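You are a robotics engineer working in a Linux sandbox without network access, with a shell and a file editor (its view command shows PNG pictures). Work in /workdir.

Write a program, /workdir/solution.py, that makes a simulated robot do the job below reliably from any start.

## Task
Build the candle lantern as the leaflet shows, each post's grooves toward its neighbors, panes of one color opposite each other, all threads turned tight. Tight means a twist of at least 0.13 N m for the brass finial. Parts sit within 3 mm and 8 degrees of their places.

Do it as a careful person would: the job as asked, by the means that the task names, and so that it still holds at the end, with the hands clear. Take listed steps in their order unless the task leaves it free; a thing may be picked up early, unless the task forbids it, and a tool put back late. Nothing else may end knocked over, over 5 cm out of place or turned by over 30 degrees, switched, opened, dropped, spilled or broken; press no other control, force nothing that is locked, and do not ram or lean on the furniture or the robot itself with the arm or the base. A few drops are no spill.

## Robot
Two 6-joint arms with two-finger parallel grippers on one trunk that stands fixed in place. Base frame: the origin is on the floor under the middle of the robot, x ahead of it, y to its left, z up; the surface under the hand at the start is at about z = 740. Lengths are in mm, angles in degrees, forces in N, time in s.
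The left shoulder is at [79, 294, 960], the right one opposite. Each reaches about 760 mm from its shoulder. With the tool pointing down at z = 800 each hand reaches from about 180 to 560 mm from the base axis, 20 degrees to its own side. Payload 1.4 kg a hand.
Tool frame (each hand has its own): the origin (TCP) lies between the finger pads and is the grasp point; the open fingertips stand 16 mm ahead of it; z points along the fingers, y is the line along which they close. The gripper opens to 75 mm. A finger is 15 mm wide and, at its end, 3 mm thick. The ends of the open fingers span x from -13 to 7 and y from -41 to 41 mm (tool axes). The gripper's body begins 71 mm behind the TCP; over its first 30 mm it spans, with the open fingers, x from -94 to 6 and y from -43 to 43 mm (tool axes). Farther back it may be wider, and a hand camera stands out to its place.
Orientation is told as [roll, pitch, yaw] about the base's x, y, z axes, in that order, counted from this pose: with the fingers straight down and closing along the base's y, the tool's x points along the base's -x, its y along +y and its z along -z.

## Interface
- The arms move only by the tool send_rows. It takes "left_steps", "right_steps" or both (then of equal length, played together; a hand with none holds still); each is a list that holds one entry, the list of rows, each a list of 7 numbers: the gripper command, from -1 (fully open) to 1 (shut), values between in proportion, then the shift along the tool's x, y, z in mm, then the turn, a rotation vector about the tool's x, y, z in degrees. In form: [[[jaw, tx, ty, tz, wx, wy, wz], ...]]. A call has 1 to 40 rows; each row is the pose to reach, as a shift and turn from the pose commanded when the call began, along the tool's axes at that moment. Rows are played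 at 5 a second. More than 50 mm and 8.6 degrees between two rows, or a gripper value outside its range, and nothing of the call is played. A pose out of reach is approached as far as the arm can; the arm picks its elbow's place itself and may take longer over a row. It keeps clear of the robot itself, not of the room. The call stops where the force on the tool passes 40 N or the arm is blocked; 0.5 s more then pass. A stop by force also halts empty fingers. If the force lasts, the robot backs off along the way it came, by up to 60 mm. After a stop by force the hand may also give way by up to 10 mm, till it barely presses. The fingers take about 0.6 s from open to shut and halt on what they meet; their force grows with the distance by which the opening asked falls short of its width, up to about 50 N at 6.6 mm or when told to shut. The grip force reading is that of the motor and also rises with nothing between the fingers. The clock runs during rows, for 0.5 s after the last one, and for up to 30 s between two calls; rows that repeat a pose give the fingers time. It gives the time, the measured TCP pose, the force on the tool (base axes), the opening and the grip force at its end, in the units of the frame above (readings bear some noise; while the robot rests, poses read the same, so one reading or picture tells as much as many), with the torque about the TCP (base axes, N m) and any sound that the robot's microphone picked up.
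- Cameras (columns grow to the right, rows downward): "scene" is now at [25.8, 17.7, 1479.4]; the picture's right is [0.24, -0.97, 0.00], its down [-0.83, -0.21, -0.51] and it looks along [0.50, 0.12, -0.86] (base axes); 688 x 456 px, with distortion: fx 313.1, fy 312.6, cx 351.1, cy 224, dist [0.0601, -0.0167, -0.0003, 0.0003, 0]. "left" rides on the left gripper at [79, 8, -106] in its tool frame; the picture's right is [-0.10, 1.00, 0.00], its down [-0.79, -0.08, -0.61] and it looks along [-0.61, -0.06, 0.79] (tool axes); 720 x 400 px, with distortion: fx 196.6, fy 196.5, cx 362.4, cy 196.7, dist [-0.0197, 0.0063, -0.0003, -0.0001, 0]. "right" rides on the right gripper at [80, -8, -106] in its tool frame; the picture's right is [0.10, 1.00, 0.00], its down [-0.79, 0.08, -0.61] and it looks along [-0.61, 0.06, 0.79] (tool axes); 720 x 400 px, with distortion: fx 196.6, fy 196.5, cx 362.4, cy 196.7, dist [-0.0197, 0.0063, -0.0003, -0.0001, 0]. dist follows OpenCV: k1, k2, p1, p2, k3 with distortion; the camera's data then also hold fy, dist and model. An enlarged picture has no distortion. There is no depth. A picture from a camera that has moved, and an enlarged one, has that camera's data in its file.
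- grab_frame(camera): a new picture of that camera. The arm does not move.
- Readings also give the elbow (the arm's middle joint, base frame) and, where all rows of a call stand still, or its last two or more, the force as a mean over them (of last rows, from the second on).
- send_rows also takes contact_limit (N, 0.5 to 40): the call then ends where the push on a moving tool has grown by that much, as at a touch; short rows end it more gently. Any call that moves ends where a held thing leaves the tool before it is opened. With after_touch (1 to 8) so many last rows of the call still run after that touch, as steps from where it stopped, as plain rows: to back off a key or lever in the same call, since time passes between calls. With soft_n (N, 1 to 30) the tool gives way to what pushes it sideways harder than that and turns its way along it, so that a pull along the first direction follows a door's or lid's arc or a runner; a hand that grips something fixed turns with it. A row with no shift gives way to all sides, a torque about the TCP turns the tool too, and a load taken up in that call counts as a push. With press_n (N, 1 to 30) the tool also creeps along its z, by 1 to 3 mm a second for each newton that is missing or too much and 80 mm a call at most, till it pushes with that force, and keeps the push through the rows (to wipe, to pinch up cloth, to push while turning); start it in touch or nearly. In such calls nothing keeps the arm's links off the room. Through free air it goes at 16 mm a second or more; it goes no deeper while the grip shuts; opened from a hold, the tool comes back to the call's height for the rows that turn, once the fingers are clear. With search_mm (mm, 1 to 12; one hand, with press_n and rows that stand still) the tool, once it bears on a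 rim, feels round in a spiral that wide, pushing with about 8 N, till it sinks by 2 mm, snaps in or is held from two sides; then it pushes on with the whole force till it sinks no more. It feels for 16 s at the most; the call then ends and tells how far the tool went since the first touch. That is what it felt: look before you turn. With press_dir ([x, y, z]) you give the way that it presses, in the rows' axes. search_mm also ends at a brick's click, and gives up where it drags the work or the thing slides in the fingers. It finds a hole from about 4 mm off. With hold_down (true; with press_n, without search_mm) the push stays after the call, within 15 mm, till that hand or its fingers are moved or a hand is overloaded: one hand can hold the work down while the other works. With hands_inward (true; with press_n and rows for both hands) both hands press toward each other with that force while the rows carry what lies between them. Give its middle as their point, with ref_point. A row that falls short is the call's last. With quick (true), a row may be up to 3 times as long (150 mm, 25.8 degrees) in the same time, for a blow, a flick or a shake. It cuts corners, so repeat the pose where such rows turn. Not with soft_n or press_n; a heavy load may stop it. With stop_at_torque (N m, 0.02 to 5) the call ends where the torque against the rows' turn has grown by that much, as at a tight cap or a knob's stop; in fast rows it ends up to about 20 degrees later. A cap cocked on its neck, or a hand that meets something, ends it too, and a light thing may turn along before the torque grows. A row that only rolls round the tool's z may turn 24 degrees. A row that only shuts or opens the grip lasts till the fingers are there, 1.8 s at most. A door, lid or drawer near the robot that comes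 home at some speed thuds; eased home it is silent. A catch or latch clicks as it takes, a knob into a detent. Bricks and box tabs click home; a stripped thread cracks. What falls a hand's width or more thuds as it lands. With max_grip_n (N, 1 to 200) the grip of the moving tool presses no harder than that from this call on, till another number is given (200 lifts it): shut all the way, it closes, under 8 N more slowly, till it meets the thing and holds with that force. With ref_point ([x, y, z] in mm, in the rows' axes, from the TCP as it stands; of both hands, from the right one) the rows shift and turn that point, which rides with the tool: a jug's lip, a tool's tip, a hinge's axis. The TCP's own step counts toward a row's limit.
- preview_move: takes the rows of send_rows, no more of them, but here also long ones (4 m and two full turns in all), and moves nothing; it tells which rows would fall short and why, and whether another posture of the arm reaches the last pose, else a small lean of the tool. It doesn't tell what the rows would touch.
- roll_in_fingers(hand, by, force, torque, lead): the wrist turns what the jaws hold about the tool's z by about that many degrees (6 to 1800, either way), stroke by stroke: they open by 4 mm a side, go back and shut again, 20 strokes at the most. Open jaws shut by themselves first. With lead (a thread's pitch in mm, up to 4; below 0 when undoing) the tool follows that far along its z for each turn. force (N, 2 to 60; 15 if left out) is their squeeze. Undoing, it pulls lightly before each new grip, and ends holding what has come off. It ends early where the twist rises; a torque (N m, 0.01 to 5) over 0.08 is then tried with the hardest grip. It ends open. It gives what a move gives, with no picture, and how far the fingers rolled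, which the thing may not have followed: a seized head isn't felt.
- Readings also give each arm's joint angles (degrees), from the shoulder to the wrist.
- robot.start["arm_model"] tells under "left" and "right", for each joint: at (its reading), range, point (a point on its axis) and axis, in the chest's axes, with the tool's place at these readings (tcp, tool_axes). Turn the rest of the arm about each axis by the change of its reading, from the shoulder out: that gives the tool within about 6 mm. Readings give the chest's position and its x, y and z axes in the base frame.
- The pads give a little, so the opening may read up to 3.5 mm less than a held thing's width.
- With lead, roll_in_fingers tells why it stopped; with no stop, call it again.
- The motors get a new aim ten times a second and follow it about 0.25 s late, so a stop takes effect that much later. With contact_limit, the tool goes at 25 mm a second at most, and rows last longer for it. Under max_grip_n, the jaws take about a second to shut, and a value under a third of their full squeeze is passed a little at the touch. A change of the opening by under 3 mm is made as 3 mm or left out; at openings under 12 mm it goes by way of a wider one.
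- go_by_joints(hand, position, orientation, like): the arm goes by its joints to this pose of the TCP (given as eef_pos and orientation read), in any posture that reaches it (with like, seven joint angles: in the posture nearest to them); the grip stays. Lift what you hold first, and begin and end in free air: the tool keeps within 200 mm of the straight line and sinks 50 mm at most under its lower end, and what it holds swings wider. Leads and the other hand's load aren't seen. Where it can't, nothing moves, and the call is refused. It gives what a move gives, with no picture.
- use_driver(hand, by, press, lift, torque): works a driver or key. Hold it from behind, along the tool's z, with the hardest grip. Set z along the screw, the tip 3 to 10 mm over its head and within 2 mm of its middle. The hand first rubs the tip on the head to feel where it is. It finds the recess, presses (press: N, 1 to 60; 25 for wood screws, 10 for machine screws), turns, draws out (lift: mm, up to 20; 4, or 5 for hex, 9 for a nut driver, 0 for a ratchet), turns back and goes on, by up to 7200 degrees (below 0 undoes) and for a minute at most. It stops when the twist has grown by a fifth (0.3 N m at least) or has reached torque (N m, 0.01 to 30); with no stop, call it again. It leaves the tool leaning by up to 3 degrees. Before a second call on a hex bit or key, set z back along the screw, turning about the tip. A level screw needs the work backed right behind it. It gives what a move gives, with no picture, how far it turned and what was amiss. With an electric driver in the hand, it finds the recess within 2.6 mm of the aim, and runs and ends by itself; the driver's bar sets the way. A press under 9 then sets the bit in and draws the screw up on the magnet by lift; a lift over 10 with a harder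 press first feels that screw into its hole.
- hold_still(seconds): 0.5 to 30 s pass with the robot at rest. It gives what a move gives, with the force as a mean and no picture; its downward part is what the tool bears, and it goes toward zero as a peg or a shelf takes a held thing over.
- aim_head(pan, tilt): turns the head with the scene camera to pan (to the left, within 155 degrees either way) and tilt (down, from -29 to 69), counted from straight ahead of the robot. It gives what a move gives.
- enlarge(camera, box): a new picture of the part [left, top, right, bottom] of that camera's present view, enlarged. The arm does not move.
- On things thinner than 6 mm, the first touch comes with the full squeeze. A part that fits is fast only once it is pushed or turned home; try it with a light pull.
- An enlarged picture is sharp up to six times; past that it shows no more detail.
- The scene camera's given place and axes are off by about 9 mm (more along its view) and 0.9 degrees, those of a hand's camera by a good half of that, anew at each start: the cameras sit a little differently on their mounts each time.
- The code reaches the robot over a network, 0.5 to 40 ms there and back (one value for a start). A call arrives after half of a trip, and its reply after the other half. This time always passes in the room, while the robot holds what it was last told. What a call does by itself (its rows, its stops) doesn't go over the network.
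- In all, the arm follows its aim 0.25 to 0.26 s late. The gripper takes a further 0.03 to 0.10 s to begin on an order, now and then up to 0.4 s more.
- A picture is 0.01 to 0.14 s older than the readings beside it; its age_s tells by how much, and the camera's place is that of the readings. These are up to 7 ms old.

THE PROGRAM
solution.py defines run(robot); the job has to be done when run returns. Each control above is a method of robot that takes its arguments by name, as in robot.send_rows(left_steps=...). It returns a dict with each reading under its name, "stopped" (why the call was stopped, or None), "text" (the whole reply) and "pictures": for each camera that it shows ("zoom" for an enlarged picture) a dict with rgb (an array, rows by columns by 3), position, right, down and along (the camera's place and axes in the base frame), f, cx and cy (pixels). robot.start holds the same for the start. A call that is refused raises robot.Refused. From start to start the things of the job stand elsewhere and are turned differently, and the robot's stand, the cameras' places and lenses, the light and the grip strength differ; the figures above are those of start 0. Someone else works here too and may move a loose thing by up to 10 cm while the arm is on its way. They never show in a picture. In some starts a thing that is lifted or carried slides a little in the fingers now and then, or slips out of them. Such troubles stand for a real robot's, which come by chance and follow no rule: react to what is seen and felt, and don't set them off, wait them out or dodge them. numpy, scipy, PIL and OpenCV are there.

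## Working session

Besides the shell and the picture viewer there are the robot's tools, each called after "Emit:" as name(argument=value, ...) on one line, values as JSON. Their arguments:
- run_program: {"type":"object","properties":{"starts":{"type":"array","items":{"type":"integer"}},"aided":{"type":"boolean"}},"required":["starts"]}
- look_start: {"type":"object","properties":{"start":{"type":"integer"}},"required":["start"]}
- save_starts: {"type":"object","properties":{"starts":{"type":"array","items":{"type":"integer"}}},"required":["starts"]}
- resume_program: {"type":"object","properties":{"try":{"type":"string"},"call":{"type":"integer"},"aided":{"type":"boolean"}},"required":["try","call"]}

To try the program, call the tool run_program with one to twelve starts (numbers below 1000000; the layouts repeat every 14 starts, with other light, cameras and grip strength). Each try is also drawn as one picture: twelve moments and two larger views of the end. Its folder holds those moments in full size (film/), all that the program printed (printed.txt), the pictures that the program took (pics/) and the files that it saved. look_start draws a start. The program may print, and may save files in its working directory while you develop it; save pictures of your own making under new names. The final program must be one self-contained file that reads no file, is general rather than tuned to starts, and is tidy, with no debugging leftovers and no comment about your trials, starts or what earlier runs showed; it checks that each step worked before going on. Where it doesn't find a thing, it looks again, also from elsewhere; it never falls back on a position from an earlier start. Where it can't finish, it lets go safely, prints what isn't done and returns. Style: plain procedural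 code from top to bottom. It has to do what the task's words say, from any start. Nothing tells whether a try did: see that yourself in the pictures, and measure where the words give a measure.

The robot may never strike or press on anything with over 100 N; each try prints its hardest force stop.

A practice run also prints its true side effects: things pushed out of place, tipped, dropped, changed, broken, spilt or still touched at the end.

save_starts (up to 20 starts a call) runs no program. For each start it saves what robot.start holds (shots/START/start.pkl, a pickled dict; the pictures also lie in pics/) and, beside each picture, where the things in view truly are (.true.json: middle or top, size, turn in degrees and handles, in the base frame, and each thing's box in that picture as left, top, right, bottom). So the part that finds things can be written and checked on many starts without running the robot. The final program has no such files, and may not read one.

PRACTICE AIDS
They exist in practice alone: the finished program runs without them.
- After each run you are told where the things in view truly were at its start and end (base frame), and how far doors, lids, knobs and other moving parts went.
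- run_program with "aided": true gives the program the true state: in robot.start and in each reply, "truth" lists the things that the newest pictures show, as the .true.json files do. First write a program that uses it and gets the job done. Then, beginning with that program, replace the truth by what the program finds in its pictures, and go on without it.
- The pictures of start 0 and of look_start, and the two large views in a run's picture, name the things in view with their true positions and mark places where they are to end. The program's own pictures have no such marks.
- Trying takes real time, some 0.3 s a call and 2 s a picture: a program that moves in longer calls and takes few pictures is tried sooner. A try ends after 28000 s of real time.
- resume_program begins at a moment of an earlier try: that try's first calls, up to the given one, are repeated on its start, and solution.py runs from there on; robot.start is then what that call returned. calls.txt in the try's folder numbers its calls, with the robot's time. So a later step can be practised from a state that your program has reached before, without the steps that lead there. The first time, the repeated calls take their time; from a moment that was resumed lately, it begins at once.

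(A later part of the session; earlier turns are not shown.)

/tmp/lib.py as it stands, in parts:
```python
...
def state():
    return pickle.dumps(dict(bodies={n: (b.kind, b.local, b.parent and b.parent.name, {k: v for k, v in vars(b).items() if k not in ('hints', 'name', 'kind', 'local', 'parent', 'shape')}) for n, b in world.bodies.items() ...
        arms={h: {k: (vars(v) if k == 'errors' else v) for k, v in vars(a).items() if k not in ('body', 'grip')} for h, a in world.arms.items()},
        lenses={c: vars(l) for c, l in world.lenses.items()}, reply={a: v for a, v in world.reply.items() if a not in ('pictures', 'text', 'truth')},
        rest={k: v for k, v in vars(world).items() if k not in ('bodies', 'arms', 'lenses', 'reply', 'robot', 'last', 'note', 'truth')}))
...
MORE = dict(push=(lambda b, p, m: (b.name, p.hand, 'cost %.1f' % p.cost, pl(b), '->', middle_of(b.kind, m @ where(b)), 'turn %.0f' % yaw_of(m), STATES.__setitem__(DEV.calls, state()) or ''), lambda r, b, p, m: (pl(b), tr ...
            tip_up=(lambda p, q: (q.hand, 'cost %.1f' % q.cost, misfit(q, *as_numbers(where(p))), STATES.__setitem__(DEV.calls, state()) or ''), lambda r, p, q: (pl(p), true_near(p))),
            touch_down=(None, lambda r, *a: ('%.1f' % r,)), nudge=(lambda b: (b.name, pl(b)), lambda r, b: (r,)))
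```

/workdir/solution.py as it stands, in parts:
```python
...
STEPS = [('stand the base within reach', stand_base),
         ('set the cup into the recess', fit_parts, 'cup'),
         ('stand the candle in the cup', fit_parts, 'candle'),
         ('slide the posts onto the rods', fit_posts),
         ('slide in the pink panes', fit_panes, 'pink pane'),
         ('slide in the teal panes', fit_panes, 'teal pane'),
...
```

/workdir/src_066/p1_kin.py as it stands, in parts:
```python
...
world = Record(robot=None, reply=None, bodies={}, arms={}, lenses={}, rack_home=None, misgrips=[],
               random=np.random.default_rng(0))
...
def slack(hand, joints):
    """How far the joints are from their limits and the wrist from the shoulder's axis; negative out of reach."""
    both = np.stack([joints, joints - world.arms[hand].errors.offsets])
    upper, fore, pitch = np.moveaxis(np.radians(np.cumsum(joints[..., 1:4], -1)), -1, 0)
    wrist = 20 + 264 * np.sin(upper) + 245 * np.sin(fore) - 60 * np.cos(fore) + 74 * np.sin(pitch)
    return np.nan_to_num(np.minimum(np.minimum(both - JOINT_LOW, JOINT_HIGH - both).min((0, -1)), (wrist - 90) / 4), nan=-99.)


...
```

View /workdir/runs/066_start157/film.png

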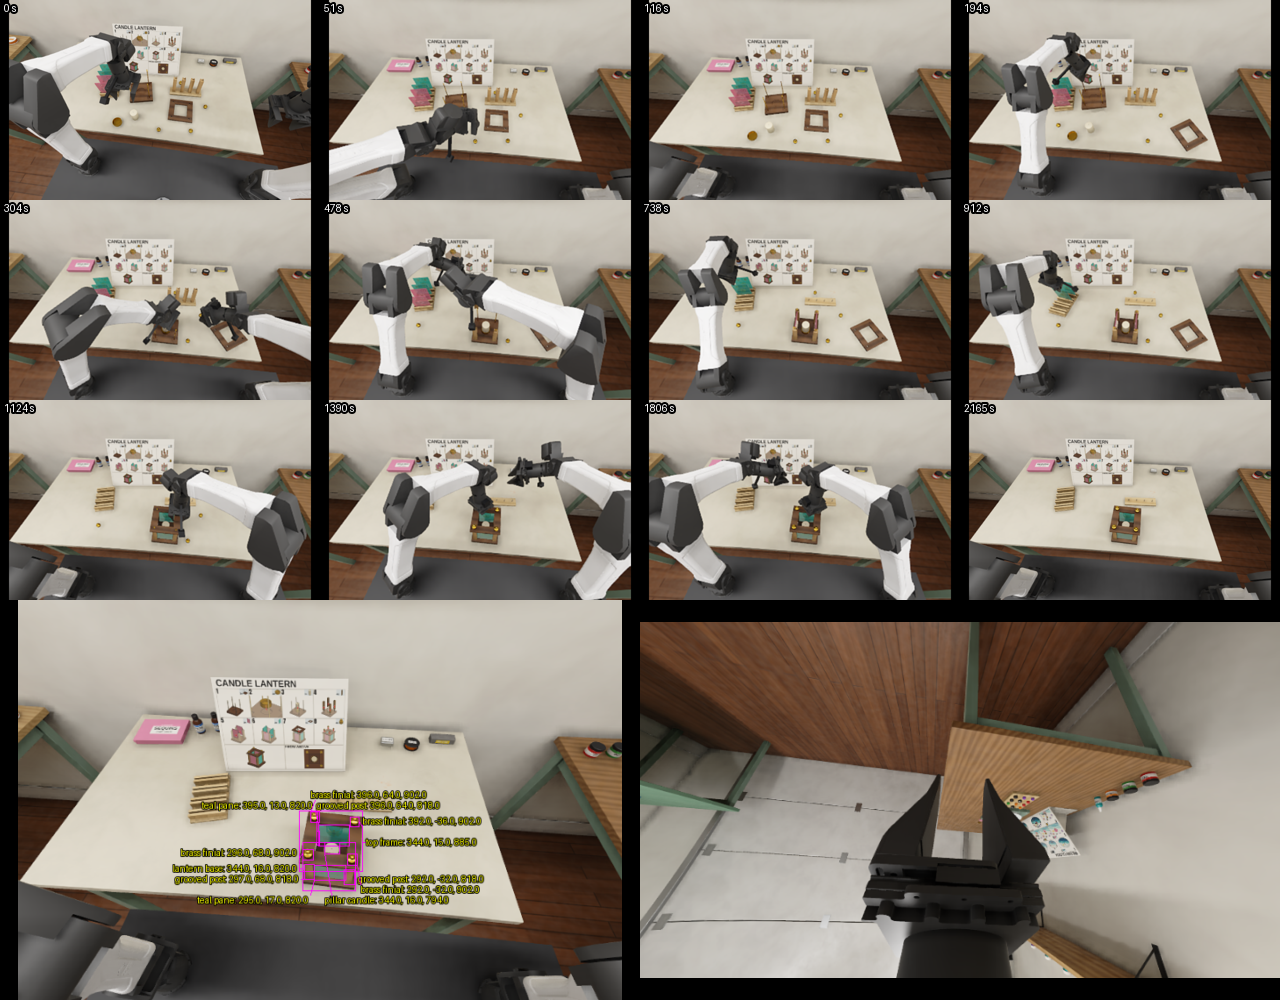

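```bash
cd /workdir/src; cat x_dev.py; cat mk.sh; cat tr.sh seg.sh; cat e_drop.py; awk '$2>690 && $2<900' ../runs/066_start157/calls.txt | awk '{printf "%s:%s:%s ", $1,$2,substr($4,1,4)}' | fold -w 200
```

```text
# ---- dev hooks
import pickle, time, os
cv2.setNumThreads(1)
np.set_printoptions(precision=1, suppress=True, linewidth=200)
LOG = []; STATES = {}; DEV = Record(calls=0, t0=time.time(), pics=[], out=None)
def say(*a):
    if DEV.out: DEV.out.write('%4d %4.0fs ' % (DEV.calls, world.reply['clock']) + ' '.join(map(str, a)) + '\n'); DEV.out.flush()
def state():
    return pickle.dumps(dict(bodies={n: (b.kind, b.local, b.parent and b.parent.name, {k: v for k, v in vars(b).items() if k not in ('hints', 'name', 'kind', 'local', 'parent', 'shape')}) for n, b in world.bodies.items()},
        arms={h: {k: (vars(v) if k == 'errors' else v) for k, v in vars(a).items() if k not in ('body', 'grip')} for h, a in world.arms.items()},
        lenses={c: vars(l) for c, l in world.lenses.items()}, reply={a: v for a, v in world.reply.items() if a not in ('pictures', 'text', 'truth')},
        rest={k: v for k, v in vars(world).items() if k not in ('bodies', 'arms', 'lenses', 'reply', 'robot', 'last', 'note', 'truth')}))
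def restore(s):
    world.misgrips = []
    s = pickle.loads(s); world.bodies = {}; vars(world).update(s['rest']); world.reply = s['reply']; world.lenses = {c: Record(**l) for c, l in s['lenses'].items()}
    for n, (k, T, p, x) in s['bodies'].items(): vars(add_body(n, k, T)).update(x)
    for n, (k, T, p, x) in s['bodies'].items(): world.bodies[n].parent = p and world.bodies[p]
    world.arms = {h: Record(**dict(a, errors=Record(**a['errors'])), body=world.bodies[h + ' hand'], grip=world.bodies[h + ' grip']) for h, a in s['arms'].items()}
    note_readings()
_as_picture = as_picture
def as_picture(camera, data):
    p = _as_picture(camera, data); p.rgb = data['rgb']; return p
_command = command
def command(name, **k):
    r = _command(name, **k); DEV.calls += 1
    if DEV.calls > getattr(DEV, 'last_call', 1e9): raise KeyError('enough')
    if 'truth' in r:
        fresh = r['truth']; world.truth = fresh + [t for t in getattr(world, 'truth', []) if DEV.calls - t.get('call', 0) < 6 and all(t['centre'] != u['centre'] for u in fresh)]
        for t in fresh: t['call'] = DEV.calls
    if name == 'enlarge':
        p = r['pictures']['zoom']; DEV.pics.append(dict({a: p[a] for a in ('f', 'cx', 'cy', 'position', 'right', 'down', 'along')}, cam=k['camera'], rgb=cv2.imencode('.jpg', p['rgb'], [1, 93])[1]))
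    else:
        snd = [l for l in r['text'].splitlines() if not l.startswith(('left_', 'right_', 'clock', 'chest', 'head', 'stopped')) and 'joints allow' not in l]
        if r['stopped'] or snd: say('   STOP', (r['stopped'] or '').split('(')[0][8:] + 'touch' if 'as was asked' in (r['stopped'] or '') else r['stopped'], snd or '', *[world.arms[h].force for h in SIDE if h + '_steps' in k])
    return r
def traced(name, before=None, after=None, keep=False):
    f = globals()[name]
    def g(*a, **k):
        if before: say(name, *before(*a, **k))
        st, n, calls = keep and state(), len(DEV.pics), DEV.calls
        try:
            r = f(*a, **k)
            if after: say('  ' + name, *after(r, *a, **k))
            return r
        except Trouble as t:
            say('  ' + name, 'TROUBLE', t); raise
        except MISHAPS as t:
            import traceback; say('  ' + name, 'CRASH', traceback.format_exc()); raise
        finally:
            if keep: LOG.append(dict(f=name, call=calls, args=[getattr(x, 'name', x if isinstance(x, str) else None) for x in a], state=st, pics=DEV.pics[n:], after=state()))
    globals()[name] = g
def dev_look(r, hand, subject):
    res = DEV.fit; arm = world.arms[hand]; load = load_of(hand); o = [hand[0], 'n%d' % len(r)]
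    for b in {id(x): x for x in (load, subject and lineage(subject)[-1], subject) if x}.values(): o.append('%s %.2f/%d' % (b.name, res.share.get(b.name, -1), res.count.get(b.name, -1)))
    o += ['drift %.1f/%.1f' % tuple(length(to_six(inverse(tool_at0(hand)) @ hand_pose(hand)).reshape(2, 3))), 'off %.1f' % length(read_pose(hand)[:3, 3] - arm.aim[:3, 3])]
    if load: o += ['slide', to_six(arm.grip.local)]
    if load and getattr(DEV, 'goal', None): o += ['miss', miss_of(load, DEV.goal[0].parent, DEV.goal[1])]
    elif subject: o += ['at', to_six(subject.local)]
    return o
_fit = fit
def fit(*a, **k):
    r = _fit(*a, **k)
    if not getattr(DEV, 'quiet', 0): DEV.fit = r
    return r
_sound_height = sound_height
def sound_height(*a, **k):
    DEV.quiet = 1
    try: return _sound_height(*a, **k)
    finally: DEV.quiet = 0
def tool_at0(hand): return arm_errors(hand, world.arms[hand].errors.values).root @ chain(hand, world.arms[hand].joints)[0]
def dev_carry(body, goal, plan):
    DEV.goal = (goal, plan.target); STATES[DEV.calls] = state()
    return body.name, plan.hand, 'tilt %.0f cost %.1f' % (np.degrees(np.arccos(np.clip(-plan.grasp[2, 2], -1, 1))), plan.cost), 'to', to_six(plan.target), 'real %d' % (time.time() - DEV.t0)
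def dev_start():
    DEV.out = open('trace.txt', 'w')
    traced('look', None, dev_look, True); traced('carry', dev_carry); traced('regroup', lambda s: (s and s.name, STATES.__setitem__(DEV.calls, state()) or ''))
    traced('find', None, lambda r, p, b: (b.name, spot(b), '%.2f' % DEV.fit.overall)); traced('watch', None, lambda r, h, p, a, q=None, ignore=(): (h, 'dist %.0f along %.2f' % (length(spot(world.bodies[h]) - p.mean(0)), abs(a @ (spot(world.bodies[h]) - p.mean(0))) / length(spot(world.bodies[h]) - p.mean(0))))); traced('resurvey', None, None, True)
    traced('feel_way', None, lambda r, h, T, s, l: ('left %.1f' % r, world.arms[h].force)); traced('take', None, lambda r, b, p: ('width', world.arms[p.hand].opening))
    traced('calibrate', None, lambda r, h: (world.arms[h].errors.values,)); traced('travel'); traced('felt_twist', None, lambda r, h, n: ('%.2f' % r, 'grip', world.reply[h + '_finger_force'])); traced('screw_down', lambda f: (f.name, STATES.__setitem__(DEV.calls, state()) or '')); traced('seek_from_above', lambda l: ([b.name for b in l],)); hunt_hooks()
    traced('persist', lambda step, *a: (step.__name__, STATES.__setitem__(DEV.calls, state()) or ''))
    for n, a in globals().get('MORE', {}).items(): traced(n, *a)
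TRUTH = {}
def pack(p): return dict(robot=p.robot, cam=p.camera.name, f=p.f, cx=p.centre[0], cy=p.centre[1], rgb=cv2.imencode('.jpg', np.clip(p.rgb, 0, 255).astype(np.uint8), [1, 93])[1])
def true_near(body):
    key = {'candle': 'pillar', 'post': 'grooved', 'finial': 'finial'}.get(body.kind, body.kind)
    c = [t for t in getattr(world, 'truth', []) if key in t['name'] and 'holder' not in t['name'] and (key != 'cup' or 'pillar' not in t['name'])]
    m = middle_of(body.kind, where(body)) if found(body) else None
    c = [t for t in c if t['tilt'] > 4] or c if m is None else sorted(c, key=lambda t: length(m - t['centre']))[:1]
    return [(t['centre'], t['yaw'], t['tilt']) for t in c]
def hunt_hooks():
    global recognise, find_lost, likeliest
    r0, f0, l0 = recognise, find_lost, likeliest
    def likeliest(pictures, body, *a):
        DEV.guesses = g = l0(pictures, body, *a)
        say('   likeliest', body.name, len(pictures), g.scores.round(2).tolist(), *[np.append(middle_of(body.kind, T), lean_of(T)).round() for T in g.poses[:3]]); return g
    def recognise(pictures, body, T, least):
        e = dict(f='recognise', call=DEV.calls, body=body.name, T=T, state=state(), pics=[pack(p) for p in pictures], truth=getattr(world, 'truth', None)); LOG.append(e)
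        r = r0(pictures, body, T, least); e['after'] = state()
        say('  recognise', body.name, r, *([middle_of(body.kind, where(body)), 'lean %.0f' % lean_of(where(body)), 'fallen' * int(body.fallen), body.parent and body.parent.name, 'score %.2f' % DEV.guesses.score(where(body))] if r else []), 'TRUE', true_near(body)); return r
    def find_lost(picture, lost, *a):
        LOG.append(dict(f='find_lost', call=DEV.calls, lost=[b.name for b in lost], state=state(), pics=[pack(picture)], truth=getattr(world, 'truth', None)))
        say('  find_lost', picture.camera.name, [(b.name, true_near(b)) for b in lost if not found(b)]); f0(picture, lost, *a)
def dump():
    STATES[DEV.calls] = state()
    pickle.dump(dict(log=LOG, states=STATES), open('log.pkl', 'wb')); import resource; say('END real %d cpu %d MB %d' % (time.time() - DEV.t0, time.process_time(), resource.getrusage(0).ru_maxrss // 1024))
_astray = astray
def astray(hand, aim, give):
    r = _astray(hand, aim, give)
    if r: say('   ASTRAY', to_six(inverse(aim) @ read_pose(hand)), solve_joints(hand, aim), world.arms[hand].readings, [l for l in world.reply['text'].splitlines() if not l.startswith(('left_', 'right_', 'clock', 'chest', 'head'))])
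    return r
_run = run
def run(robot):
    dev_start()
    try: _run(robot)
    except Exception as e:
        import traceback; say('CRASH', traceback.format_exc()); print('CRASH', repr(e)[:200])
    finally: dump()
def from_truth(t):
    g = lambda n: [x for x in t if n in x['name']]
    at = lambda x, z=0: upright([x['centre'][0], x['centre'][1], TABLE + z], x['yaw'])
    for n in ('base', 'frame', 'cup', 'pillar'):
        for x in g(n): add_body(n.replace('pillar', 'candle'), n.replace('pillar', 'candle'), at(x))
    for i, x in enumerate(g('finial')): add_body('finial %d' % i, 'finial', at(x))
    for n, par, z in (('grooved', 'holder', 12), ('pane', 'rack', 8)):
        if not g(n): continue
        p = add_body(par, par, upright([*np.mean([x['centre'] for x in g(n)], 0)[:2], TABLE], g(n)[0]['yaw']))
        for i, x in enumerate(g(n)):
            k = 'post' if n == 'grooved' else x['name']
            b = add_body('%s %d' % (k, i), k, at(x, z)); attach(b, p)
            if z == 8: y = min(SLOTS, key=lambda y: abs(y - b.local[1, 3])); b.local = pose((0, y, 8), about([1, 0, 0], -2.2 * np.sign(b.local[1, 3] - y)))
def draw(picture, bodies=None, scale=1, pixels=4):
    im = cv2.resize(np.clip(picture.rgb, 0, 255).astype(np.uint8), None, fx=scale, fy=scale, interpolation=cv2.INTER_CUBIC); faces = blockers(picture)
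    for b in bodies or things():
        seen, n = edges_in(picture, b, faces, pixels)
        for x, y in np.round((project(picture, seen) + .5) * scale - .5).astype(int): im[y, x] = (0, 255, 255) if 'teal' not in b.kind else (255, 0, 0)
    return im
def shot(name, points, cams=('left', 'right', 'scene'), pad=16):
    for c in cams:
        if c == 'scene' or in_view(c, hand_pose(c), points).any():
            cv2.imwrite('shot_%s_%s.jpg' % (name, c), draw(snap(c, points, pad), standing())[..., ::-1])
def truth_of(key): return [(t['centre'], t['yaw'], t['tilt']) for t in getattr(world, 'truth', []) if key in t['name']]
def pl(b): return np.append(middle_of(b.kind, where(b)), [np.degrees(np.angle(as_numbers(where(b))[1] ** 2)) / 2, lean_of(where(b))]) if found(b) else None
MORE = dict(push=(lambda b, p, m: (b.name, p.hand, 'cost %.1f' % p.cost, pl(b), '->', middle_of(b.kind, m @ where(b)), 'turn %.0f' % yaw_of(m), STATES.__setitem__(DEV.calls, state()) or ''), lambda r, b, p, m: (pl(b), true_near(b))),
            tip_up=(lambda p, q: (q.hand, 'cost %.1f' % q.cost, misfit(q, *as_numbers(where(p))), STATES.__setitem__(DEV.calls, state()) or ''), lambda r, p, q: (pl(p), true_near(p))),
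            touch_down=(None, lambda r, *a: ('%.1f' % r,)), nudge=(lambda b: (b.name, pl(b)), lambda r, b: (r,)))
cd /workdir/src; cat p[0-9]*.py x_dev.py $1 > ../solution.py; python3 -m py_compile ../solution.py
# tr.sh run start... : short trace
r=$1; shift
for s in "$@"; do echo "== $s"; grep -E "DROP|TROUBLE|  push|  tip_up|  nudge|recognise|carry [a-z]+ ?[a-z0-9]* ?[0-9]? (left|right)|END|GAVE|seek|ASTRAY|CRASH|STOP [^i]*(force|blocked)" /workdir/runs/${r}_start$s/trace.txt | grep -v "carry TROUBLE\|travel TROUBLE.*slipped\|take TROUBLE.*not where\|KeyError" | python3 -c "
import sys,re
last=None
for l in sys.stdin:
    l=re.sub(r' +',' ',l.rstrip()); l=re.sub(r'\.0\b','',l); l=re.sub(r'(\d)\.\d*(?=[ \]])',r'\1',l) if 'carry' in l else l; l=re.sub(r' real \d+$','',l)
    k=re.sub(r'[\d.]+','',l.split('TRUE')[0])+l.split('TRUE')[-1][:30]*('TRUE' in l)
    if k!=last: print(l[:150])
    last=k
"; done
# seg.sh run start from to [width]
grep -vE "feel_way|^ *[0-9]+ +[0-9]+s travel|  watch|STOP in row.*touch" /workdir/runs/$(printf %03d $((10#$1)))_start$2/trace.txt | sed 's/  */ /g; s/\.0\b//g' | awk -v a=$3 -v b=$4 '$1+0>=a && $1+0<=b && $1 ~ /^[0-9]+$/' | cut -c1-${5:-200}
# practice: let go of loads at random moments, timed like the real slips
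DROP = Record(at=None, rng=None, limit=3900, count=0, most=7, misses=0, chance={'base': .2, 'cup': .3, 'candle': .3, 'post': .3, 'pink pane': .35, 'teal pane': .35, 'frame': .3, 'finial': .35})
_play = play
def play(hand, joints, give=10., **options):
    load = load_of(hand)
    if load and DROP.at is not None and not np.isnan(joints).any():
        n = int((DROP.at - world.reply['clock']) / .2)
        if n < len(joints):
            if n > 0 and _play(hand, joints[:n], give, **options): DROP.at = None; return 'stopped'
            DROP.at = None; say('DROP', load.name, spot(load)); set_jaws(hand, HANDLING[load.kind].width + 9, 2); set_jaws(hand, 0, 1); rest(); return 'the held thing left the tool'
    return _play(hand, joints, give, **options)
_take = take
def take(body, plan):
    DROP.at = None; r = _take(body, plan)
    if DROP.count < DROP.most and DROP.rng.uniform() < DROP.chance.get(body.kind, 0) * (1 if body.last is None else .3) and not world.arms[plan.hand].goal.direct:
        DROP.count += 1; DROP.at = world.reply['clock'] + DROP.rng.uniform(1.2, 8.5)
    return r
_persist = persist
def persist(step, *a):
    try: _persist(step, *a)
    except Trouble as t: say('GAVE UP', t); raise
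_regroup = regroup
def regroup(s):
    if time.time() - DEV.t0 > DROP.limit: raise KeyError('time')
    _regroup(s)
_need = need
def need(b):
    DROP.misses += not found(b)
    if DROP.misses > 3: raise KeyError('lost')
    return _need(b)
_carry = carry
def carry(*a):
    if time.time() - DEV.t0 > DROP.limit: raise KeyError('time')
    DROP.misses = 0; _carry(*a)
_begin = begin
def begin(robot):
    _begin(robot); seed = int(abs(sum(robot.start['left_eef_pos']) + 3 * sum(robot.start['right_eef_pos'])) * 10); DROP.rng = np.random.default_rng(seed)
    STEPS.pop()
559:695.2:send 560:696.2:hold 561:697.3:hold 562:697.3:enla 563:697.4:enla 564:697.4:enla 565:698.8:send 566:700.8:send 567:701.8:hold 568:701.9:enla 569:701.9:enla 570:702.0:enla 571:703.4:send 572:7
04.2:send 573:705.2:hold 574:705.3:enla 575:705.3:enla 576:705.4:enla 577:706.9:send 578:707.6:send 579:708.7:hold 580:708.7:enla 581:708.8:enla 582:708.8:enla 583:710.5:send 584:712.5:send 585:713.5:
hold 586:713.5:enla 587:713.6:enla 588:713.7:enla 589:719.2:send 590:721.8:send 591:723.0:send 592:724.9:send 593:725.9:hold 594:726.0:enla 595:726.0:enla 596:726.1:enla 597:732.4:send 598:733.1:send 
599:737.4:send 600:738.4:hold 601:738.5:enla 602:738.5:enla 603:739.4:send 604:741.3:send 605:742.7:send 606:744.7:send 607:745.8:hold 608:746.9:send 609:748.1:send 610:749.8:send 611:754.1:send 612:7
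55.1:hold 613:755.2:enla 614:755.5:enla 615:755.8:enla 616:756.6:enla 617:756.8:enla 618:757.1:enla 619:757.3:enla 620:757.5:enla 621:757.6:enla 622:757.8:enla 623:757.8:enla 624:757.9:enla 625:757.9:
enla 626:762.6:enla 627:767.6:send 628:768.6:hold 629:776.7:send 630:777.7:hold 631:777.8:enla 632:777.8:enla 633:777.9:enla 634:786.4:send 635:794.4:send 636:795.3:send 637:799.1:send 638:800.1:hold 
639:800.1:enla 640:800.2:enla 641:801.1:send 642:803.0:send 643:804.4:send 644:806.5:send 645:807.5:hold 646:808.9:send 647:810.5:send 648:811.8:send 649:813.3:send 650:815.3:send 651:817.2:send 652:8
19.2:send 653:821.4:send 654:823.4:send 655:825.5:send 656:827.4:send 657:829.5:send 658:831.5:send 659:833.5:send 660:835.5:send 661:836.9:send 662:840.5:send 663:841.5:hold 664:841.6:enla 665:841.9:
enla 666:842.1:enla 667:842.8:enla 668:843.0:enla 669:843.3:enla 670:843.5:enla 671:843.6:enla 672:843.8:enla 673:845.0:hold 674:845.1:enla 675:845.4:enla 676:845.6:enla 677:846.4:enla 678:846.6:enla 
679:846.9:enla 680:847.0:enla 681:847.2:enla 682:847.3:enla 683:847.5:enla 684:847.5:enla 685:847.6:enla 686:847.6:enla 687:851.7:enla 688:856.0:send 689:857.0:hold 690:865.1:send 691:866.1:hold 692:8
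66.1:enla 693:866.2:enla 694:866.2:enla 695:874.4:send 696:882.4:send 697:884.2:send 698:887.8:send 699:888.8:hold 700:888.9:enla 701:888.9:enla 702:889.8:send 703:891.4:send 704:892.7:send 705:893.6:
send 706:894.7:hold 707:896.4:send 708:898.0:send 709:899.4:send 
```

```bash
cd /workdir/src; cat > e_panes.py <<'E'
del STEPS[7:]
MORE.update(draw_out=(lambda h, s, height=40: (h, world.arms[h].joints, 'slack', slack(h, world.arms[h].joints), STATES.__setitem__(DEV.calls, state()) or ''), None),
            back_out=(lambda h: (h, world.arms[h].joints, 'slack', slack(h, world.arms[h].joints), STATES.__setitem__(DEV.calls, state()) or ''), None),
            open_over=(None, lambda r, h, T: (h, T[:3, 3], r[:3, 3], STATES.__setitem__(DEV.calls, state()) or '')))
E
sh mk.sh e_panes.py; cat p1_kin.py
```

```text
"""Builds the candle lantern.

The program keeps a small model of the table: each thing has a shape and a pose, and the poses are fitted to the
edges and colours in the pictures. Both arms are first calibrated against that model. Each part is then taken,
lined up with its place under the eyes of the hand cameras, set in by feel and checked.
Lengths are in mm, angles in degrees, forces in N. A pose is a 4 x 4 matrix.
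"""
from contextlib import suppress
from functools import lru_cache
from types import SimpleNamespace as Record

import cv2
import numpy as np
from scipy.optimize import least_squares
from scipy.sparse.csgraph import dijkstra
from scipy.spatial import ConvexHull, cKDTree
from scipy.spatial.transform import Rotation

TABLE = 740.
PEDESTAL = np.array([162., 450., 862.])
SIDE = {'left': 1., 'right': -1.}
OTHER = {'left': 'right', 'right': 'left'}
JOINT_LOW = np.array([-148., -88., 25., -88., 2., -118.])
JOINT_HIGH = np.array([173., 118., 175., 88., 178., 118.])
# The usual size and the spread of an arm's errors, in the order of arm_errors.
ERROR_MEAN, ERROR_SPREAD = np.array([
    (0, 1), (.4, .7), (-.3, .9), (1, 2.5), (0, 2.2), (0, 2.5), (0, 15), (0, 10), (-1, 4), (0, .3), (-.95, .4), (0, .2),
    (0, 3), (0, 5), (0, 7), (0, .5), (0, .4), (0, .4),
    (0, .01), (.04, .02), (.1, .1), (.23, .2), (.12, .2), (0, .01),
    (0, .01), (.02, .03), (0, .02), (.17, .12), (.24, .15), (0, .01)]).T
AHEAD, LEFT, UP = np.eye(3)
FINGERS_DOWN = np.diag([-1., 1., -1.])

world = Record(robot=None, reply=None, bodies={}, arms={}, lenses={}, rack_home=None, misgrips=[],
               random=np.random.default_rng(0))


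class Trouble(Exception):
    """A step did not go as planned. The suspect is a thing that may not lie as the model has it."""

    def __init__(self, text, suspect=None):
        super().__init__(text)
        self.suspect = suspect


# Pictures that show too little can make a fit or a plan fail; that is met like any other trouble.
MISHAPS = (Trouble, ValueError, IndexError, RuntimeError, cv2.error)


# ---------------------------------------------------------------- poses

def rotation(vector):
    vector = np.asarray(vector, float)
    matrices = Rotation.from_rotvec(vector.reshape(-1, 3), degrees=True).as_matrix()
    return matrices.reshape(vector.shape[:-1] + (3, 3))


def about(axis, angle):
    return rotation(np.asarray(angle, float)[..., None] * axis)


def pose(position=(0, 0, 0), axes=np.eye(3)):
    position = np.asarray(position, float)
    T = np.zeros(np.broadcast_shapes(position.shape[:-1], axes.shape[:-2]) + (4, 4))
    T[..., :3, :3], T[..., :3, 3], T[..., 3, 3] = axes, position, 1
    return T


def upright(position=(0, 0, 0), yaw=0.):
    return pose(position, about(UP, yaw))


def tool(position, yaw=0., tilt=0.):
    """A hand whose fingers point down, swung by tilt toward the direction yaw."""
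    return pose(position, about(UP, yaw) @ about([0, -1, 0], tilt) @ FINGERS_DOWN)


def raised(T, height):
    return pose(np.asarray(height, float)[..., None] * UP) @ T


def inverse(T):
    return np.linalg.inv(T)


def apply(T, points):
    return np.asarray(points, float) @ np.swapaxes(T[..., :3, :3], -1, -2) + T[..., None, :3, 3]


def from_six(six):
    six = np.asarray(six, float)
    return pose(six[..., :3], rotation(six[..., 3:]))


def to_six(T):
    turn = Rotation.from_matrix(T[..., :3, :3].reshape(-1, 3, 3)).as_rotvec(degrees=True)
    return np.concatenate([T[..., :3, 3], turn.reshape(T.shape[:-2] + (3,))], -1)


def length(vector):
    return np.linalg.norm(vector, axis=-1)


def unit(vector):
    return vector / np.maximum(length(vector), 1e-9)[..., None]


def piecewise(function, items, size):
    """A function of many items, worked out in parts to spare memory."""
    return np.concatenate([function(items[i:i + size]) for i in range(0, max(len(items), 1), size)])


def wrap(angle, period=360.):
    return (angle + period / 2) % period - period / 2


def yaw_of(T):
    return np.degrees(np.arctan2(T[..., 1, 0] - T[..., 0, 1], T[..., 0, 0] + T[..., 1, 1]))


def lean_of(T):
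    return np.degrees(np.arccos(np.clip(T[..., 2, 2], -1, 1)))


def bearing(vector):
    return np.degrees(np.arctan2(vector[..., 1], vector[..., 0]))


def between(A, B, step, turn=7.):
    """Poses along the straight way from A to B, without A."""
    six = to_six(inverse(A) @ B)
    count = int(np.ceil(max(length(six[:3]) / step, length(six[3:]) / turn, 1e-6)))
    return A @ from_six(np.arange(1, count + 1)[:, None] / count * six)


# ---------------------------------------------------------------- arms

def shoulder(hand):
    return np.array([60., 300. * SIDE[hand], 960.])


def arm_plane(azimuth):
    """The normal of the arm's plane, and a function for the direction in it at an angle from the vertical."""
    ahead = about(UP, azimuth)
    return ahead[..., 1], lambda a: np.sin(np.radians(a))[..., None] * ahead[..., 0] + np.cos(np.radians(a))[..., None] * UP


def chain(hand, joints):
    """The pose of the tool, and the places of shoulder, elbow and the two wrist joints."""
    side = SIDE[hand]
    q = np.moveaxis(np.asarray(joints, float), -1, 0)
    normal, way = arm_plane(-side * q[0])
    root = shoulder(hand) + 20 * way(90.)
    elbow = root + 264 * way(q[1])
    bend = elbow + 245 * way(q[1] + q[2]) + 60 * way(q[1] + q[2] - 90)
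    pitch = q[1] + q[2] + q[3]
    wrist = bend + 74 * way(pitch)
    axes = about(side * way(pitch - 90), q[4] - 90) @ np.stack([-way(pitch - 90), normal, way(pitch)], -1)
    axes = axes @ about(UP, -side * q[5])
    return pose(wrist + axes @ [44, 0, 166.6], axes), np.stack([root, elbow, bend, wrist], -2)


def solve_joints(hand, T):
    """The joint angles for a pose of the tool; not a number where it is out of reach."""
    side = SIDE[hand]
    x, z = T[..., :3, 0], T[..., :3, 2]
    wrist = T[..., :3, 3] - 44 * x - 166.6 * z - shoulder(hand)
    azimuth = bearing(wrist)
    normal, way = arm_plane(azimuth)
    pitch = wrap(np.degrees(np.arctan2((z * way(90.)).sum(-1), z[..., 2])) - 108) + 108
    bend = wrist - 20 * way(90.) - 74 * way(pitch)
    forearm = np.hypot(245, 60)
    cosine = (length(bend) ** 2 - 264 ** 2 - forearm ** 2) / (2 * 264 * forearm)
    fold = np.arccos(np.where(np.abs(cosine) <= 1, cosine, np.nan))
    q1 = np.degrees(np.arctan2((bend * way(90.)).sum(-1), bend[..., 2])
                    - np.arctan2(forearm * np.sin(fold), 264 + forearm * cosine))
    q2 = np.degrees(fold + np.arctan2(60, 245))
    q4 = 90 + side * np.degrees(np.arcsin(np.clip((z * normal).sum(-1), -1, 1)))
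    back = -way(pitch - 90)
    q5 = -side * np.degrees(np.arctan2((np.cross(back, x) * z).sum(-1), (back * x).sum(-1)))
    return np.stack([-side * azimuth, q1, q2, pitch - q1 - q2, q4, q5], -1)


def arm_errors(hand, errors):
    """What sets an arm's true pose apart from its readings: joint offsets, its root's pose, droop and camera mount."""
    root = pose(shoulder(hand)) @ from_six(errors[6:12]) @ pose(-shoulder(hand))
    return Record(values=errors, offsets=errors[:6], root=root, mount=from_six(errors[12:18]),
                  stretch=errors[18:24], play=errors[24:])


def deviation(hand, joints, errors):
    """By how much the true joint angles exceed the readings: the arm's weight bends the joints and takes up their play."""
    T, points = chain(hand, joints)
    _, way = arm_plane(-SIDE[hand] * joints[..., 0])
    weight = T[..., :3, :] @ (-30, 0, -110, 1)
    masses = np.concatenate([points[..., :3, :], weight[..., None, :]], -2)
    root, elbow, bend, far = np.moveaxis((masses * way(90.)[..., None, :]).sum(-1), -1, 0)
    sideways = SIDE[hand] * (np.cross(UP, weight - points[..., 3, :]) * way(joints[..., 1:4].sum(-1) - 90)).sum(-1)
    pitching = [far + .8 * bend + elbow - 2.8 * root, far + .8 * bend - 1.8 * elbow, far - bend]
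    moments = np.stack([0 * far, *pitching, sideways, 0 * far], -1) / 100
    return errors.offsets + errors.stretch * moments + errors.play * np.tanh(5 * moments)


def true_joints(hand, readings, errors):
    joints = readings + errors.offsets
    for _ in range(3):
        joints = readings + deviation(hand, joints, errors)
    return joints


def joints_for(hand, T):
    """The true joint angles that bring the tool to a true pose."""
    return solve_joints(hand, inverse(world.arms[hand].errors.root) @ T)


def tool_at(hand, joints):
    return world.arms[hand].errors.root @ chain(hand, joints)[0]


def slack(hand, joints):
    """How far the joints are from their limits and the wrist from the shoulder's axis; negative out of reach."""
    both = np.stack([joints, joints - world.arms[hand].errors.offsets])
    upper, fore, pitch = np.moveaxis(np.radians(np.cumsum(joints[..., 1:4], -1)), -1, 0)
    wrist = 20 + 264 * np.sin(upper) + 245 * np.sin(fore) - 60 * np.cos(fore) + 74 * np.sin(pitch)
    return np.nan_to_num(np.minimum(np.minimum(both - JOINT_LOW, JOINT_HIGH - both).min((0, -1)), (wrist - 90) / 4), nan=-99.)


def along_links(points):
    share = np.linspace(0, 1, 6, endpoint=False)[:, None]
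    links = [points[..., i:i + 1, :] * (1 - share) + points[..., i + 1:i + 2, :] * share for i in (0, 1)]
    return np.concatenate(links + [points[..., 2:, :]], -2)


def arm_balls(hand, joints):
    """The middles of balls of radius BALL that cover the arm from the shoulder to the motor that stands out at the wrist."""
    points, (_, way) = chain(hand, joints)[1], arm_plane(-SIDE[hand] * joints[..., 0])
    motor = points[..., 3:, :] + 45 * way(joints[..., 1:4].sum(-1) - 90)[..., None, :]
    return apply(world.arms[hand].errors.root, np.concatenate([along_links(points), motor], -2))
```

Emit:
run_program(starts=[157,171,185])

```text
start 157: the program ran to its end; ended at 902 s after 729 calls; force stops 0; side effects: none; picture: runs/067_start157/film.png
truly, at the start (base frame, mm): lantern base middle [509.0, 213.0, 820.0], turned -77.0 degrees; grooved post middle [548.0, 8.0, 814.0], turned -88.0 degrees; grooved post middle [550.0, -42.0, 814.0], turned -88.0 degrees; grooved post middle [552.0, -92.0, 814.0], turned -88.0 degrees; grooved post middle [554.0, -142.0, 814.0], turned -88.0 degrees; candle cup middle [292.0, 303.0, 749.0], turned -80.0 degrees; pillar candle middle [335.0, 212.0, 774.0], turned 8.0 degrees; pink pane middle [466.0, 407.0, 808.0], turned -79.0 degrees; teal pane middle [554.0, 424.0, 808.0], turned -79.0 degrees; pink pane middle [515.0, 416.0, 808.0], turned -79.0 degrees; teal pane middle [603.0, 434.0, 808.0], turned -79.0 degrees; top frame middle [415.0, -45.0, 745.0], turned -90.0 degrees; brass finial middle [297.0, -108.0, 752.0], turned 146.0 degrees; brass finial middle [622.0, -32.0, 752.0], turned 122.0 degrees; brass finial middle [280.0, 67.0, 752.0], turned -166.0 degrees; brass finial middle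 [459.0, -191.0, 752.0], turned -170.0 degrees
truly, at the end (base frame, mm): lantern base middle [343.0, 16.0, 820.0], turned -92.0 degrees; grooved post middle [294.0, 68.0, 818.0], turned -91.0 degrees; grooved post middle [394.0, 64.0, 818.0], turned 177.0 degrees; grooved post middle [291.0, -33.0, 818.0], turned -3.0 degrees; grooved post middle [392.0, -35.0, 818.0], turned 87.0 degrees; candle cup middle [343.0, 15.0, 765.0], turned 23.0 degrees; pillar candle middle [343.0, 15.0, 794.0], turned -8.0 degrees; pink pane middle [345.0, 66.0, 820.0], turned 179.0 degrees; teal pane middle [293.0, 18.0, 820.0], turned 89.0 degrees; pink pane middle [341.0, -34.0, 820.0], turned 179.0 degrees; teal pane middle [393.0, 14.0, 820.0], turned 89.0 degrees; top frame middle [569.0, -335.0, 745.0], turned -150.0 degrees; brass finial middle [297.0, -108.0, 752.0], turned 146.0 degrees; brass finial middle [622.0, -32.0, 752.0], turned 122.0 degrees; brass finial middle [359.0, -191.0, 752.0], turned 104.0 degrees; brass finial middle [459.0, -191.0, 752.0], turned -170.0 degrees
Trying again: a pose is out of reach

start 171: the program ran to its end; ended at 933 s after 785 calls; force stops 0; side effects: none; picture: runs/067_start171/film.png
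truly, at the start (base frame, mm): lantern base middle [509.0, 213.0, 820.0], turned -77.0 degrees; grooved post middle [548.0, 8.0, 814.0], turned -88.0 degrees; grooved post middle [550.0, -42.0, 814.0], turned -88.0 degrees; grooved post middle [552.0, -92.0, 814.0], turned -88.0 degrees; grooved post middle [554.0, -142.0, 814.0], turned -88.0 degrees; candle cup middle [292.0, 303.0, 749.0], turned -80.0 degrees; pillar candle middle [336.0, 212.0, 774.0], turned 8.0 degrees; pink pane middle [466.0, 407.0, 808.0], turned -79.0 degrees; teal pane middle [554.0, 424.0, 808.0], turned -79.0 degrees; pink pane middle [515.0, 416.0, 808.0], turned -79.0 degrees; teal pane middle [603.0, 434.0, 808.0], turned -79.0 degrees; top frame middle [415.0, -46.0, 745.0], turned -90.0 degrees; brass finial middle [297.0, -108.0, 752.0], turned 146.0 degrees; brass finial middle [622.0, -32.0, 752.0], turned 122.0 degrees; brass finial middle [280.0, 67.0, 752.0], turned -166.0 degrees; brass finial middle [459.0, -191.0, 752.0], turned -170.0 degrees
truly, at the end (base frame, mm): lantern base middle [389.0, 6.0, 820.0], turned -92.0 degrees; grooved post middle [340.0, 58.0, 818.0], turned -94.0 degrees; grooved post middle [440.0, 55.0, 818.0], turned 177.0 degrees; grooved post middle [338.0, -42.0, 818.0], turned -1.0 degrees; grooved post middle [438.0, -45.0, 818.0], turned 87.0 degrees; candle cup middle [389.0, 6.0, 765.0], turned -125.0 degrees; pillar candle middle [389.0, 6.0, 794.0], turned -23.0 degrees; pink pane middle [390.0, 56.0, 820.0], turned 178.0 degrees; teal pane middle [338.0, 7.0, 820.0], turned 88.0 degrees; pink pane middle [388.0, -44.0, 820.0], turned 179.0 degrees; teal pane middle [439.0, 4.0, 820.0], turned 89.0 degrees; top frame middle [354.0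, -339.0, 745.0], turned 179.0 degrees; brass finial middle [297.0, -108.0, 752.0], turned 146.0 degrees; brass finial middle [622.0, -32.0, 752.0], turned 122.0 degrees; brass finial middle [280.0, 67.0, 752.0], turned -166.0 degrees; brass finial middle [459.0, -191.0, 752.0], turned -170.0 degrees
Trying again: a pose is out of reach

start 185: the program ran to its end; ended at 871 s after 699 calls; force stops 0; side effects: none; picture: runs/067_start185/film.png
truly, at the start (base frame, mm): lantern base middle [509.0, 213.0, 820.0], turned -77.0 degrees; grooved post middle [548.0, 8.0, 814.0], turned -88.0 degrees; grooved post middle [550.0, -42.0, 814.0], turned -88.0 degrees; grooved post middle [552.0, -92.0, 814.0], turned -88.0 degrees; grooved post middle [554.0, -142.0, 814.0], turned -88.0 degrees; candle cup middle [292.0, 303.0, 749.0], turned -80.0 degrees; pillar candle middle [336.0, 212.0, 774.0], turned 8.0 degrees; pink pane middle [466.0, 407.0, 808.0], turned -79.0 degrees; teal pane middle [554.0, 424.0, 808.0], turned -79.0 degrees; pink pane middle [515.0, 416.0, 808.0], turned -79.0 degrees; teal pane middle [603.0, 434.0, 808.0], turned -79.0 degrees; top frame middle [415.0, -46.0, 745.0], turned -90.0 degrees; brass finial middle [297.0, -108.0, 752.0], turned 146.0 degrees; brass finial middle [622.0, -32.0, 752.0], turned 122.0 degrees; brass finial middle [280.0, 67.0, 752.0], turned -166.0 degrees; brass finial middle [459.0, -191.0, 752.0], turned -170.0 degrees
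truly, at the end (base frame, mm): lantern base middle [336.0, 8.0, 820.0], turned -91.0 degrees; grooved post middle [287.0, 59.0, 818.0], turned -91.0 degrees; grooved post middle [385.0, -43.0, 818.0], turned 89.0 degrees; grooved post middle [387.0, 57.0, 818.0], turned 176.0 degrees; grooved post middle [285.0, -42.0, 818.0], turned -1.0 degrees; candle cup middle [336.0, 7.0, 765.0], turned -126.0 degrees; pillar candle middle [335.0, 7.0, 794.0], turned -39.0 degrees; pink pane middle [286.0, 9.0, 820.0], turned 89.0 degrees; teal pane middle [337.0, 58.0, 820.0], turned 179.0 degrees; pink pane middle [386.0, 6.0, 820.0], turned 89.0 degrees; teal pane middle [336.0, -43.0, 820.0], turned 179.0 degrees; top frame middle [354.0, -337.0, 745.0], turned 150.0 degrees; brass finial middle [297.0, -108.0, 752.0], turned 146.0 degrees; brass finial middle [622.0, -32.0, 752.0], turned 122.0 degrees; brass finial middle [341.0, 406.0, 752.0], turned -169.0 degrees; brass finial middle [459.0, -191.0, 752.0], turned -170.0 degrees
```

```bash
cd /workdir/src; for s in 157 171; do echo == $s; n=$(grep -n "TROUBLE" ../runs/067_start$s/trace.txt | head -1 | cut -d: -f1); sed -n "$((n-14)),$((n+28))p" ../runs/067_start$s/trace.txt | sed 's/  */ /g' | cut -c1-190; done; grep -h "draw_out" ../runs/067_start185/trace.txt | cut -c1-150
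```

```text
== 157
 567 697s feel_way left 0.0 [0.1 0. 0. ]
 568 699s feel_way left 0.0 [ 0.8 -0.7 -0.5]
 572 700s look l n3 pane 1 0.87/196 base 0.91/186 drift 0.6/0.2 off 0.3 slide [ -0.2 -0. 0.2 -0.2 -145.1 -0.4] miss [ -0.2 -0.8 110.8 -0.2 -0.2 0. ]
 573 705s feel_way left 0.0 [0.3 0.1 0.2]
 574 708s STOP in row 9 touch [ 1.1 -1.7 1.8]
 574 708s feel_way left 2.6 [ 1.1 -1.7 1.8]
 580 712s look l n3 base 0.93/221 pane 1 0.87/114 drift 0.6/0.2 off 0.6 at [ 49.7 -1.4 20.3 -0.2 0.1 -89.8]
 580 712s persist fit_panes 
 580 712s carry pane 2 left tilt 30 cost 3.4 to [ -0. -50. 20. 0. 0. 180.] real 805
 586 723s look l n2 rack 0.88/1071 pane 2 0.81/234 drift 0.8/0.1 off 2.1 at [-0. 22.6 8. 2.3 -0. -0.2]
 588 726s feel_way left 0.0 [ 0.8 -0.4 0.8]
 589 727s feel_way left 0.0 [-0.4 0.5 0.8]
 591 730s take width 4.3
 591 730s draw_out left [-11.3 57. 49.3 72. 120. 90.8] slack 16.018181428482563 
 592 731s draw_out TROUBLE a pose is out of reach
 592 731s carry TROUBLE a pose is out of reach
 592 731s regroup None 
 592 731s back_out left [-11. 62.4 38.9 79.3 119.8 91.1] slack 8.69458179820623 
 593 733s back_out right [-82.6 -16.5 104.9 61.5 92. 1.7] slack 26.1569880019795 
 604 739s carry pane 2 left tilt 30 cost 0.4 to [ -0. -50. 20. 0. 0. 180.] real 836
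 608 759s watch right dist 329 along 0.84
 612 760s look l n3 pane 2 0.76/422 base 0.89/280 drift 0.7/0.1 off 2.5 slide [ -0.2 0.5 -0.5 -0.4 -150.2 0.2] miss [ -5.7 0.1 153. 0.4 0. 0.7]
 614 764s feel_way left 0.0 [-0.2 0. -0.8]
 618 765s look l n3 pane 2 0.73/373 base 0.90/276 drift 0.6/0.1 off 0.2 slide [ 0. 0. 0.2 0. -149.9 0.2] miss [ 1.6 0.6 124.5 0.2 -0.7 0.3]
 620 767s feel_way left 0.0 [-0.3 -1.2 -0.4]
 624 768s look l n3 pane 2 0.75/369 base 0.91/276 drift 0.7/0.2 off 0.4 slide [ -0.1 -0. 0.2 0.1 -149.7 0.4] miss [ 0.5 0.7 123.4 0.3 -0. -0. ]
 625 770s feel_way left 0.0 [ 1.1 -1.8 0.5]
 626 772s feel_way left 0.0 [-0.8 -0.3 -0.4]
 630 773s look l n3 pane 2 0.74/345 base 0.87/277 drift 1.0/0.2 off 0.3 slide [ -0.5 -0. 0.2 -0.1 -150. 0. ] miss [ -1.7 -0. 111.8 -0. 0.7 -0. ]
 631 778s feel_way left 0.0 [ 0.3 -0.3 0.1]
 632 781s STOP in row 9 touch [0.3 0.3 1.8]
 632 781s feel_way left 3.0 [0.3 0.3 1.8]
 638 785s look l n3 base 0.85/334 pane 2 0.95/193 drift 1.1/0.2 off 0.3 at [ 0.1 -50.3 20.4 -0. 0.1 -179.8]
 638 785s carry rack left tilt 40 cost 2.1 to [ 493.9 442.7 740. -0. -0. -104. ] real 900
 644 801s look l n2 rack 0.90/1120 drift 0.7/0.1 off 1.0 at [515.2 425. 740. 0. -0. -78. ]
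 646 804s feel_way left 0.0 [-0.6 -0.9 0.8]
 647 805s feel_way left 0.0 [ 0.1 0. -0.3]
 649 807s take width 24.0
 655 813s look l n2 rack 0.92/1139 drift 0.5/0.1 off 1.2 at [ 495. 440.2 740. 0. -0. -103.9]
 655 813s carry pane 3 left tilt 45 cost 1.3 to [ 0. 50. 20. 0. 0. 180.] real 920
 660 818s look l n2 rack 0.91/838 pane 3 0.87/212 drift 1.1/0.1 off 1.0 at [-1.2 67.7 8. -2.6 0. -0.1]
 662 820s feel_way left 0.0 [ 0.6 -0.5 -0.1]
 663 822s feel_way left 0.0 [-0.1 -0.2 0.6]
== 171
 579 672s feel_way left 0.0 [ 0.5 1.1 -1.6]
 580 674s feel_way left 0.0 [ 1.3 -0.7 0.6]
 584 675s look l n3 pane 1 0.78/268 base 0.90/246 drift 0.3/0.1 off 0.8 slide [ -0. -0.1 0.3 -0.2 -145. -0.6] miss [ 0.8 -0.4 108.9 -0.4 -0.3 0.3]
 585 681s feel_way left 0.0 [ 0.2 0.7 -0.3]
 586 683s STOP in row 9 touch [ 0.4 -0.1 -0.4]
 586 683s feel_way left 2.4 [ 0.4 -0.1 -0.4]
 592 687s look l n3 base 0.89/334 pane 1 0.84/92 drift 0.8/0.1 off 0.7 at [ 50.4 0.9 20.9 -0.1 -0.7 -89.4]
 592 687s persist fit_panes 
 592 687s carry pane 2 left tilt 30 cost 3.4 to [ -0. -50. 20. 0. 0. 180.] real 786
 598 699s look l n2 rack 0.89/1122 pane 2 0.79/250 drift 0.6/0.3 off 1.6 at [ 0. 22.6 8. 2.3 0. -0.2]
 600 702s feel_way left 0.0 [-3.2 -0.5 -0.2]
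 601 703s feel_way left 0.0 [ 2.3 -0.2 0.5]
 603 706s take width 4.2
 603 706s draw_out left [-12.1 58.3 47.2 73. 120. 90.1] slack 14.982586131162577 
 604 707s draw_out TROUBLE a pose is out of reach
 604 707s carry TROUBLE a pose is out of reach
 604 707s regroup None 
 604 707s back_out left [-12. 65.2 33.9 81.7 120. 90. ] slack 6.275567897105731 
 606 709s back_out right [-83.9 -13.7 102.3 61.2 91.4 0.1] slack 26.094695606159526 
 621 714s find_lost scene [('pane 2', [])]
 621 714s likeliest pane 2 1 [1.56, 1.42, 1.42, 1.38, 1.34, 1.2, 1.18, 1.02] [536. 449. 809. 108.] [538. 448. 805. 5.] [535. 448. 808. 71.]
 624 726s watch left dist 253 along 0.99
 627 738s watch right dist 293 along 0.80
 630 738s likeliest pane 2 3 [0.83, 0.8, 0.69, 0.61] [538. 449. 808. 179.] [537. 448. 808. 0.] [541. 423. 791. 87.]
 630 738s recognise pane 2 True [537.6 448.3 807.9] lean 0 rack score 0.77 TRUE []
 633 755s carry rack left tilt 20 cost 2.7 to [ 495.8 443.1 740. -0. -0. -101.3] real 846
 638 762s look l n2 rack 0.85/1063 drift 0.5/0.2 off 0.2 at [514.8 443.8 740. 0. -0. -77.4]
 640 764s feel_way left 0.0 [-0.4 -0.6 -0.1]
 641 766s feel_way left 0.0 [-1.1 -0.1 0.3]
 643 768s take width 23.9
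 649 774s look l n2 rack 0.86/1093 drift 0.7/0.3 off 0.6 at [ 498.1 440.4 740. 0. -0. -101.5]
 649 774s carry pane 2 left tilt 30 cost 0.6 to [ -0. -50. 20. 0. 0. 180.] real 862
 654 778s look l n2 rack 0.94/1230 pane 2 0.78/316 drift 0.7/0.2 off 0.4 at [ 0.1 22.8 8.4 -0.3 0.1 -0.3]
 656 781s feel_way left 0.0 [ 0. -0.1 -0.1]
 657 782s feel_way left 0.0 [-0.7 -0.8 -0.5]
 659 785s take width 4.2
 659 785s draw_out left [ -9.3 46.4 68.9 53.8 117.8 65.7] slack 34.17262782860979 
 668 802s watch right dist 285 along 0.82
 672 803s look l n3 pane 2 0.78/366 base 0.88/360 drift 0.1/0.2 off 0.9 slide [ -0.1 -0.3 -0.3 0.6 -150.3 0.7] miss [ 0.1 -0.1 151.6 0.7 0.3 0.2]
 674 807s feel_way left 0.0 [-0.3 0.4 -0.4]
 678 808s look l n3 pane 2 0.73/374 base 0.88/357 drift 0.7/0.2 off 0.3 slide [ 0.1 0.1 -0.3 -0. -150.1 0.3] miss [ 1.2 0.4 124.5 0.3 -0.3 -0. ]
 680 810s feel_way left 0.0 [0.6 0.3 0.2]
 684 811s look l n3 pane 2 0.71/374 base 0.87/358 drift 1.2/0.2 off 0.2 slide [ 0.2 0. -0.2 0.1 -150.3 0.3] miss [ 1.4 0.7 123.4 0.3 -0.2 -0.1]
 250  324s draw_out right [19.9 42.6 76.  33.9 98.3 15.4] slack 50.98722125969809 
 294  381s draw_out left [ 34.4  53.5  56.6  41.5 109.5  31.5] slack 31.582541550213975 
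 338  435s draw_out left [ 46.1  59.9  53.7  24.3 128.3  34.8] slack 28.725781381061324 
 388  492s draw_out right [ 31.5  49.2  66.   35.  105.9  24.8] slack 40.98795483467633 
 469  588s draw_out left [-10.8  34.2  88.6  55.8 115.1  90.7] slack 25.967358692913052 
 519  654s draw_out left [-11.2  52.6  57.7  73.  119.9  90.1] slack 14.989874892907778 
 585  736s draw_out left [-12.7  39.2  80.8  47.6 111.4  63.9] slack 40.40813037937244 
 641  798s draw_out left [ -3.7  52.5  64.3  49.  138.   66.5] slack 38.490152812948 
```

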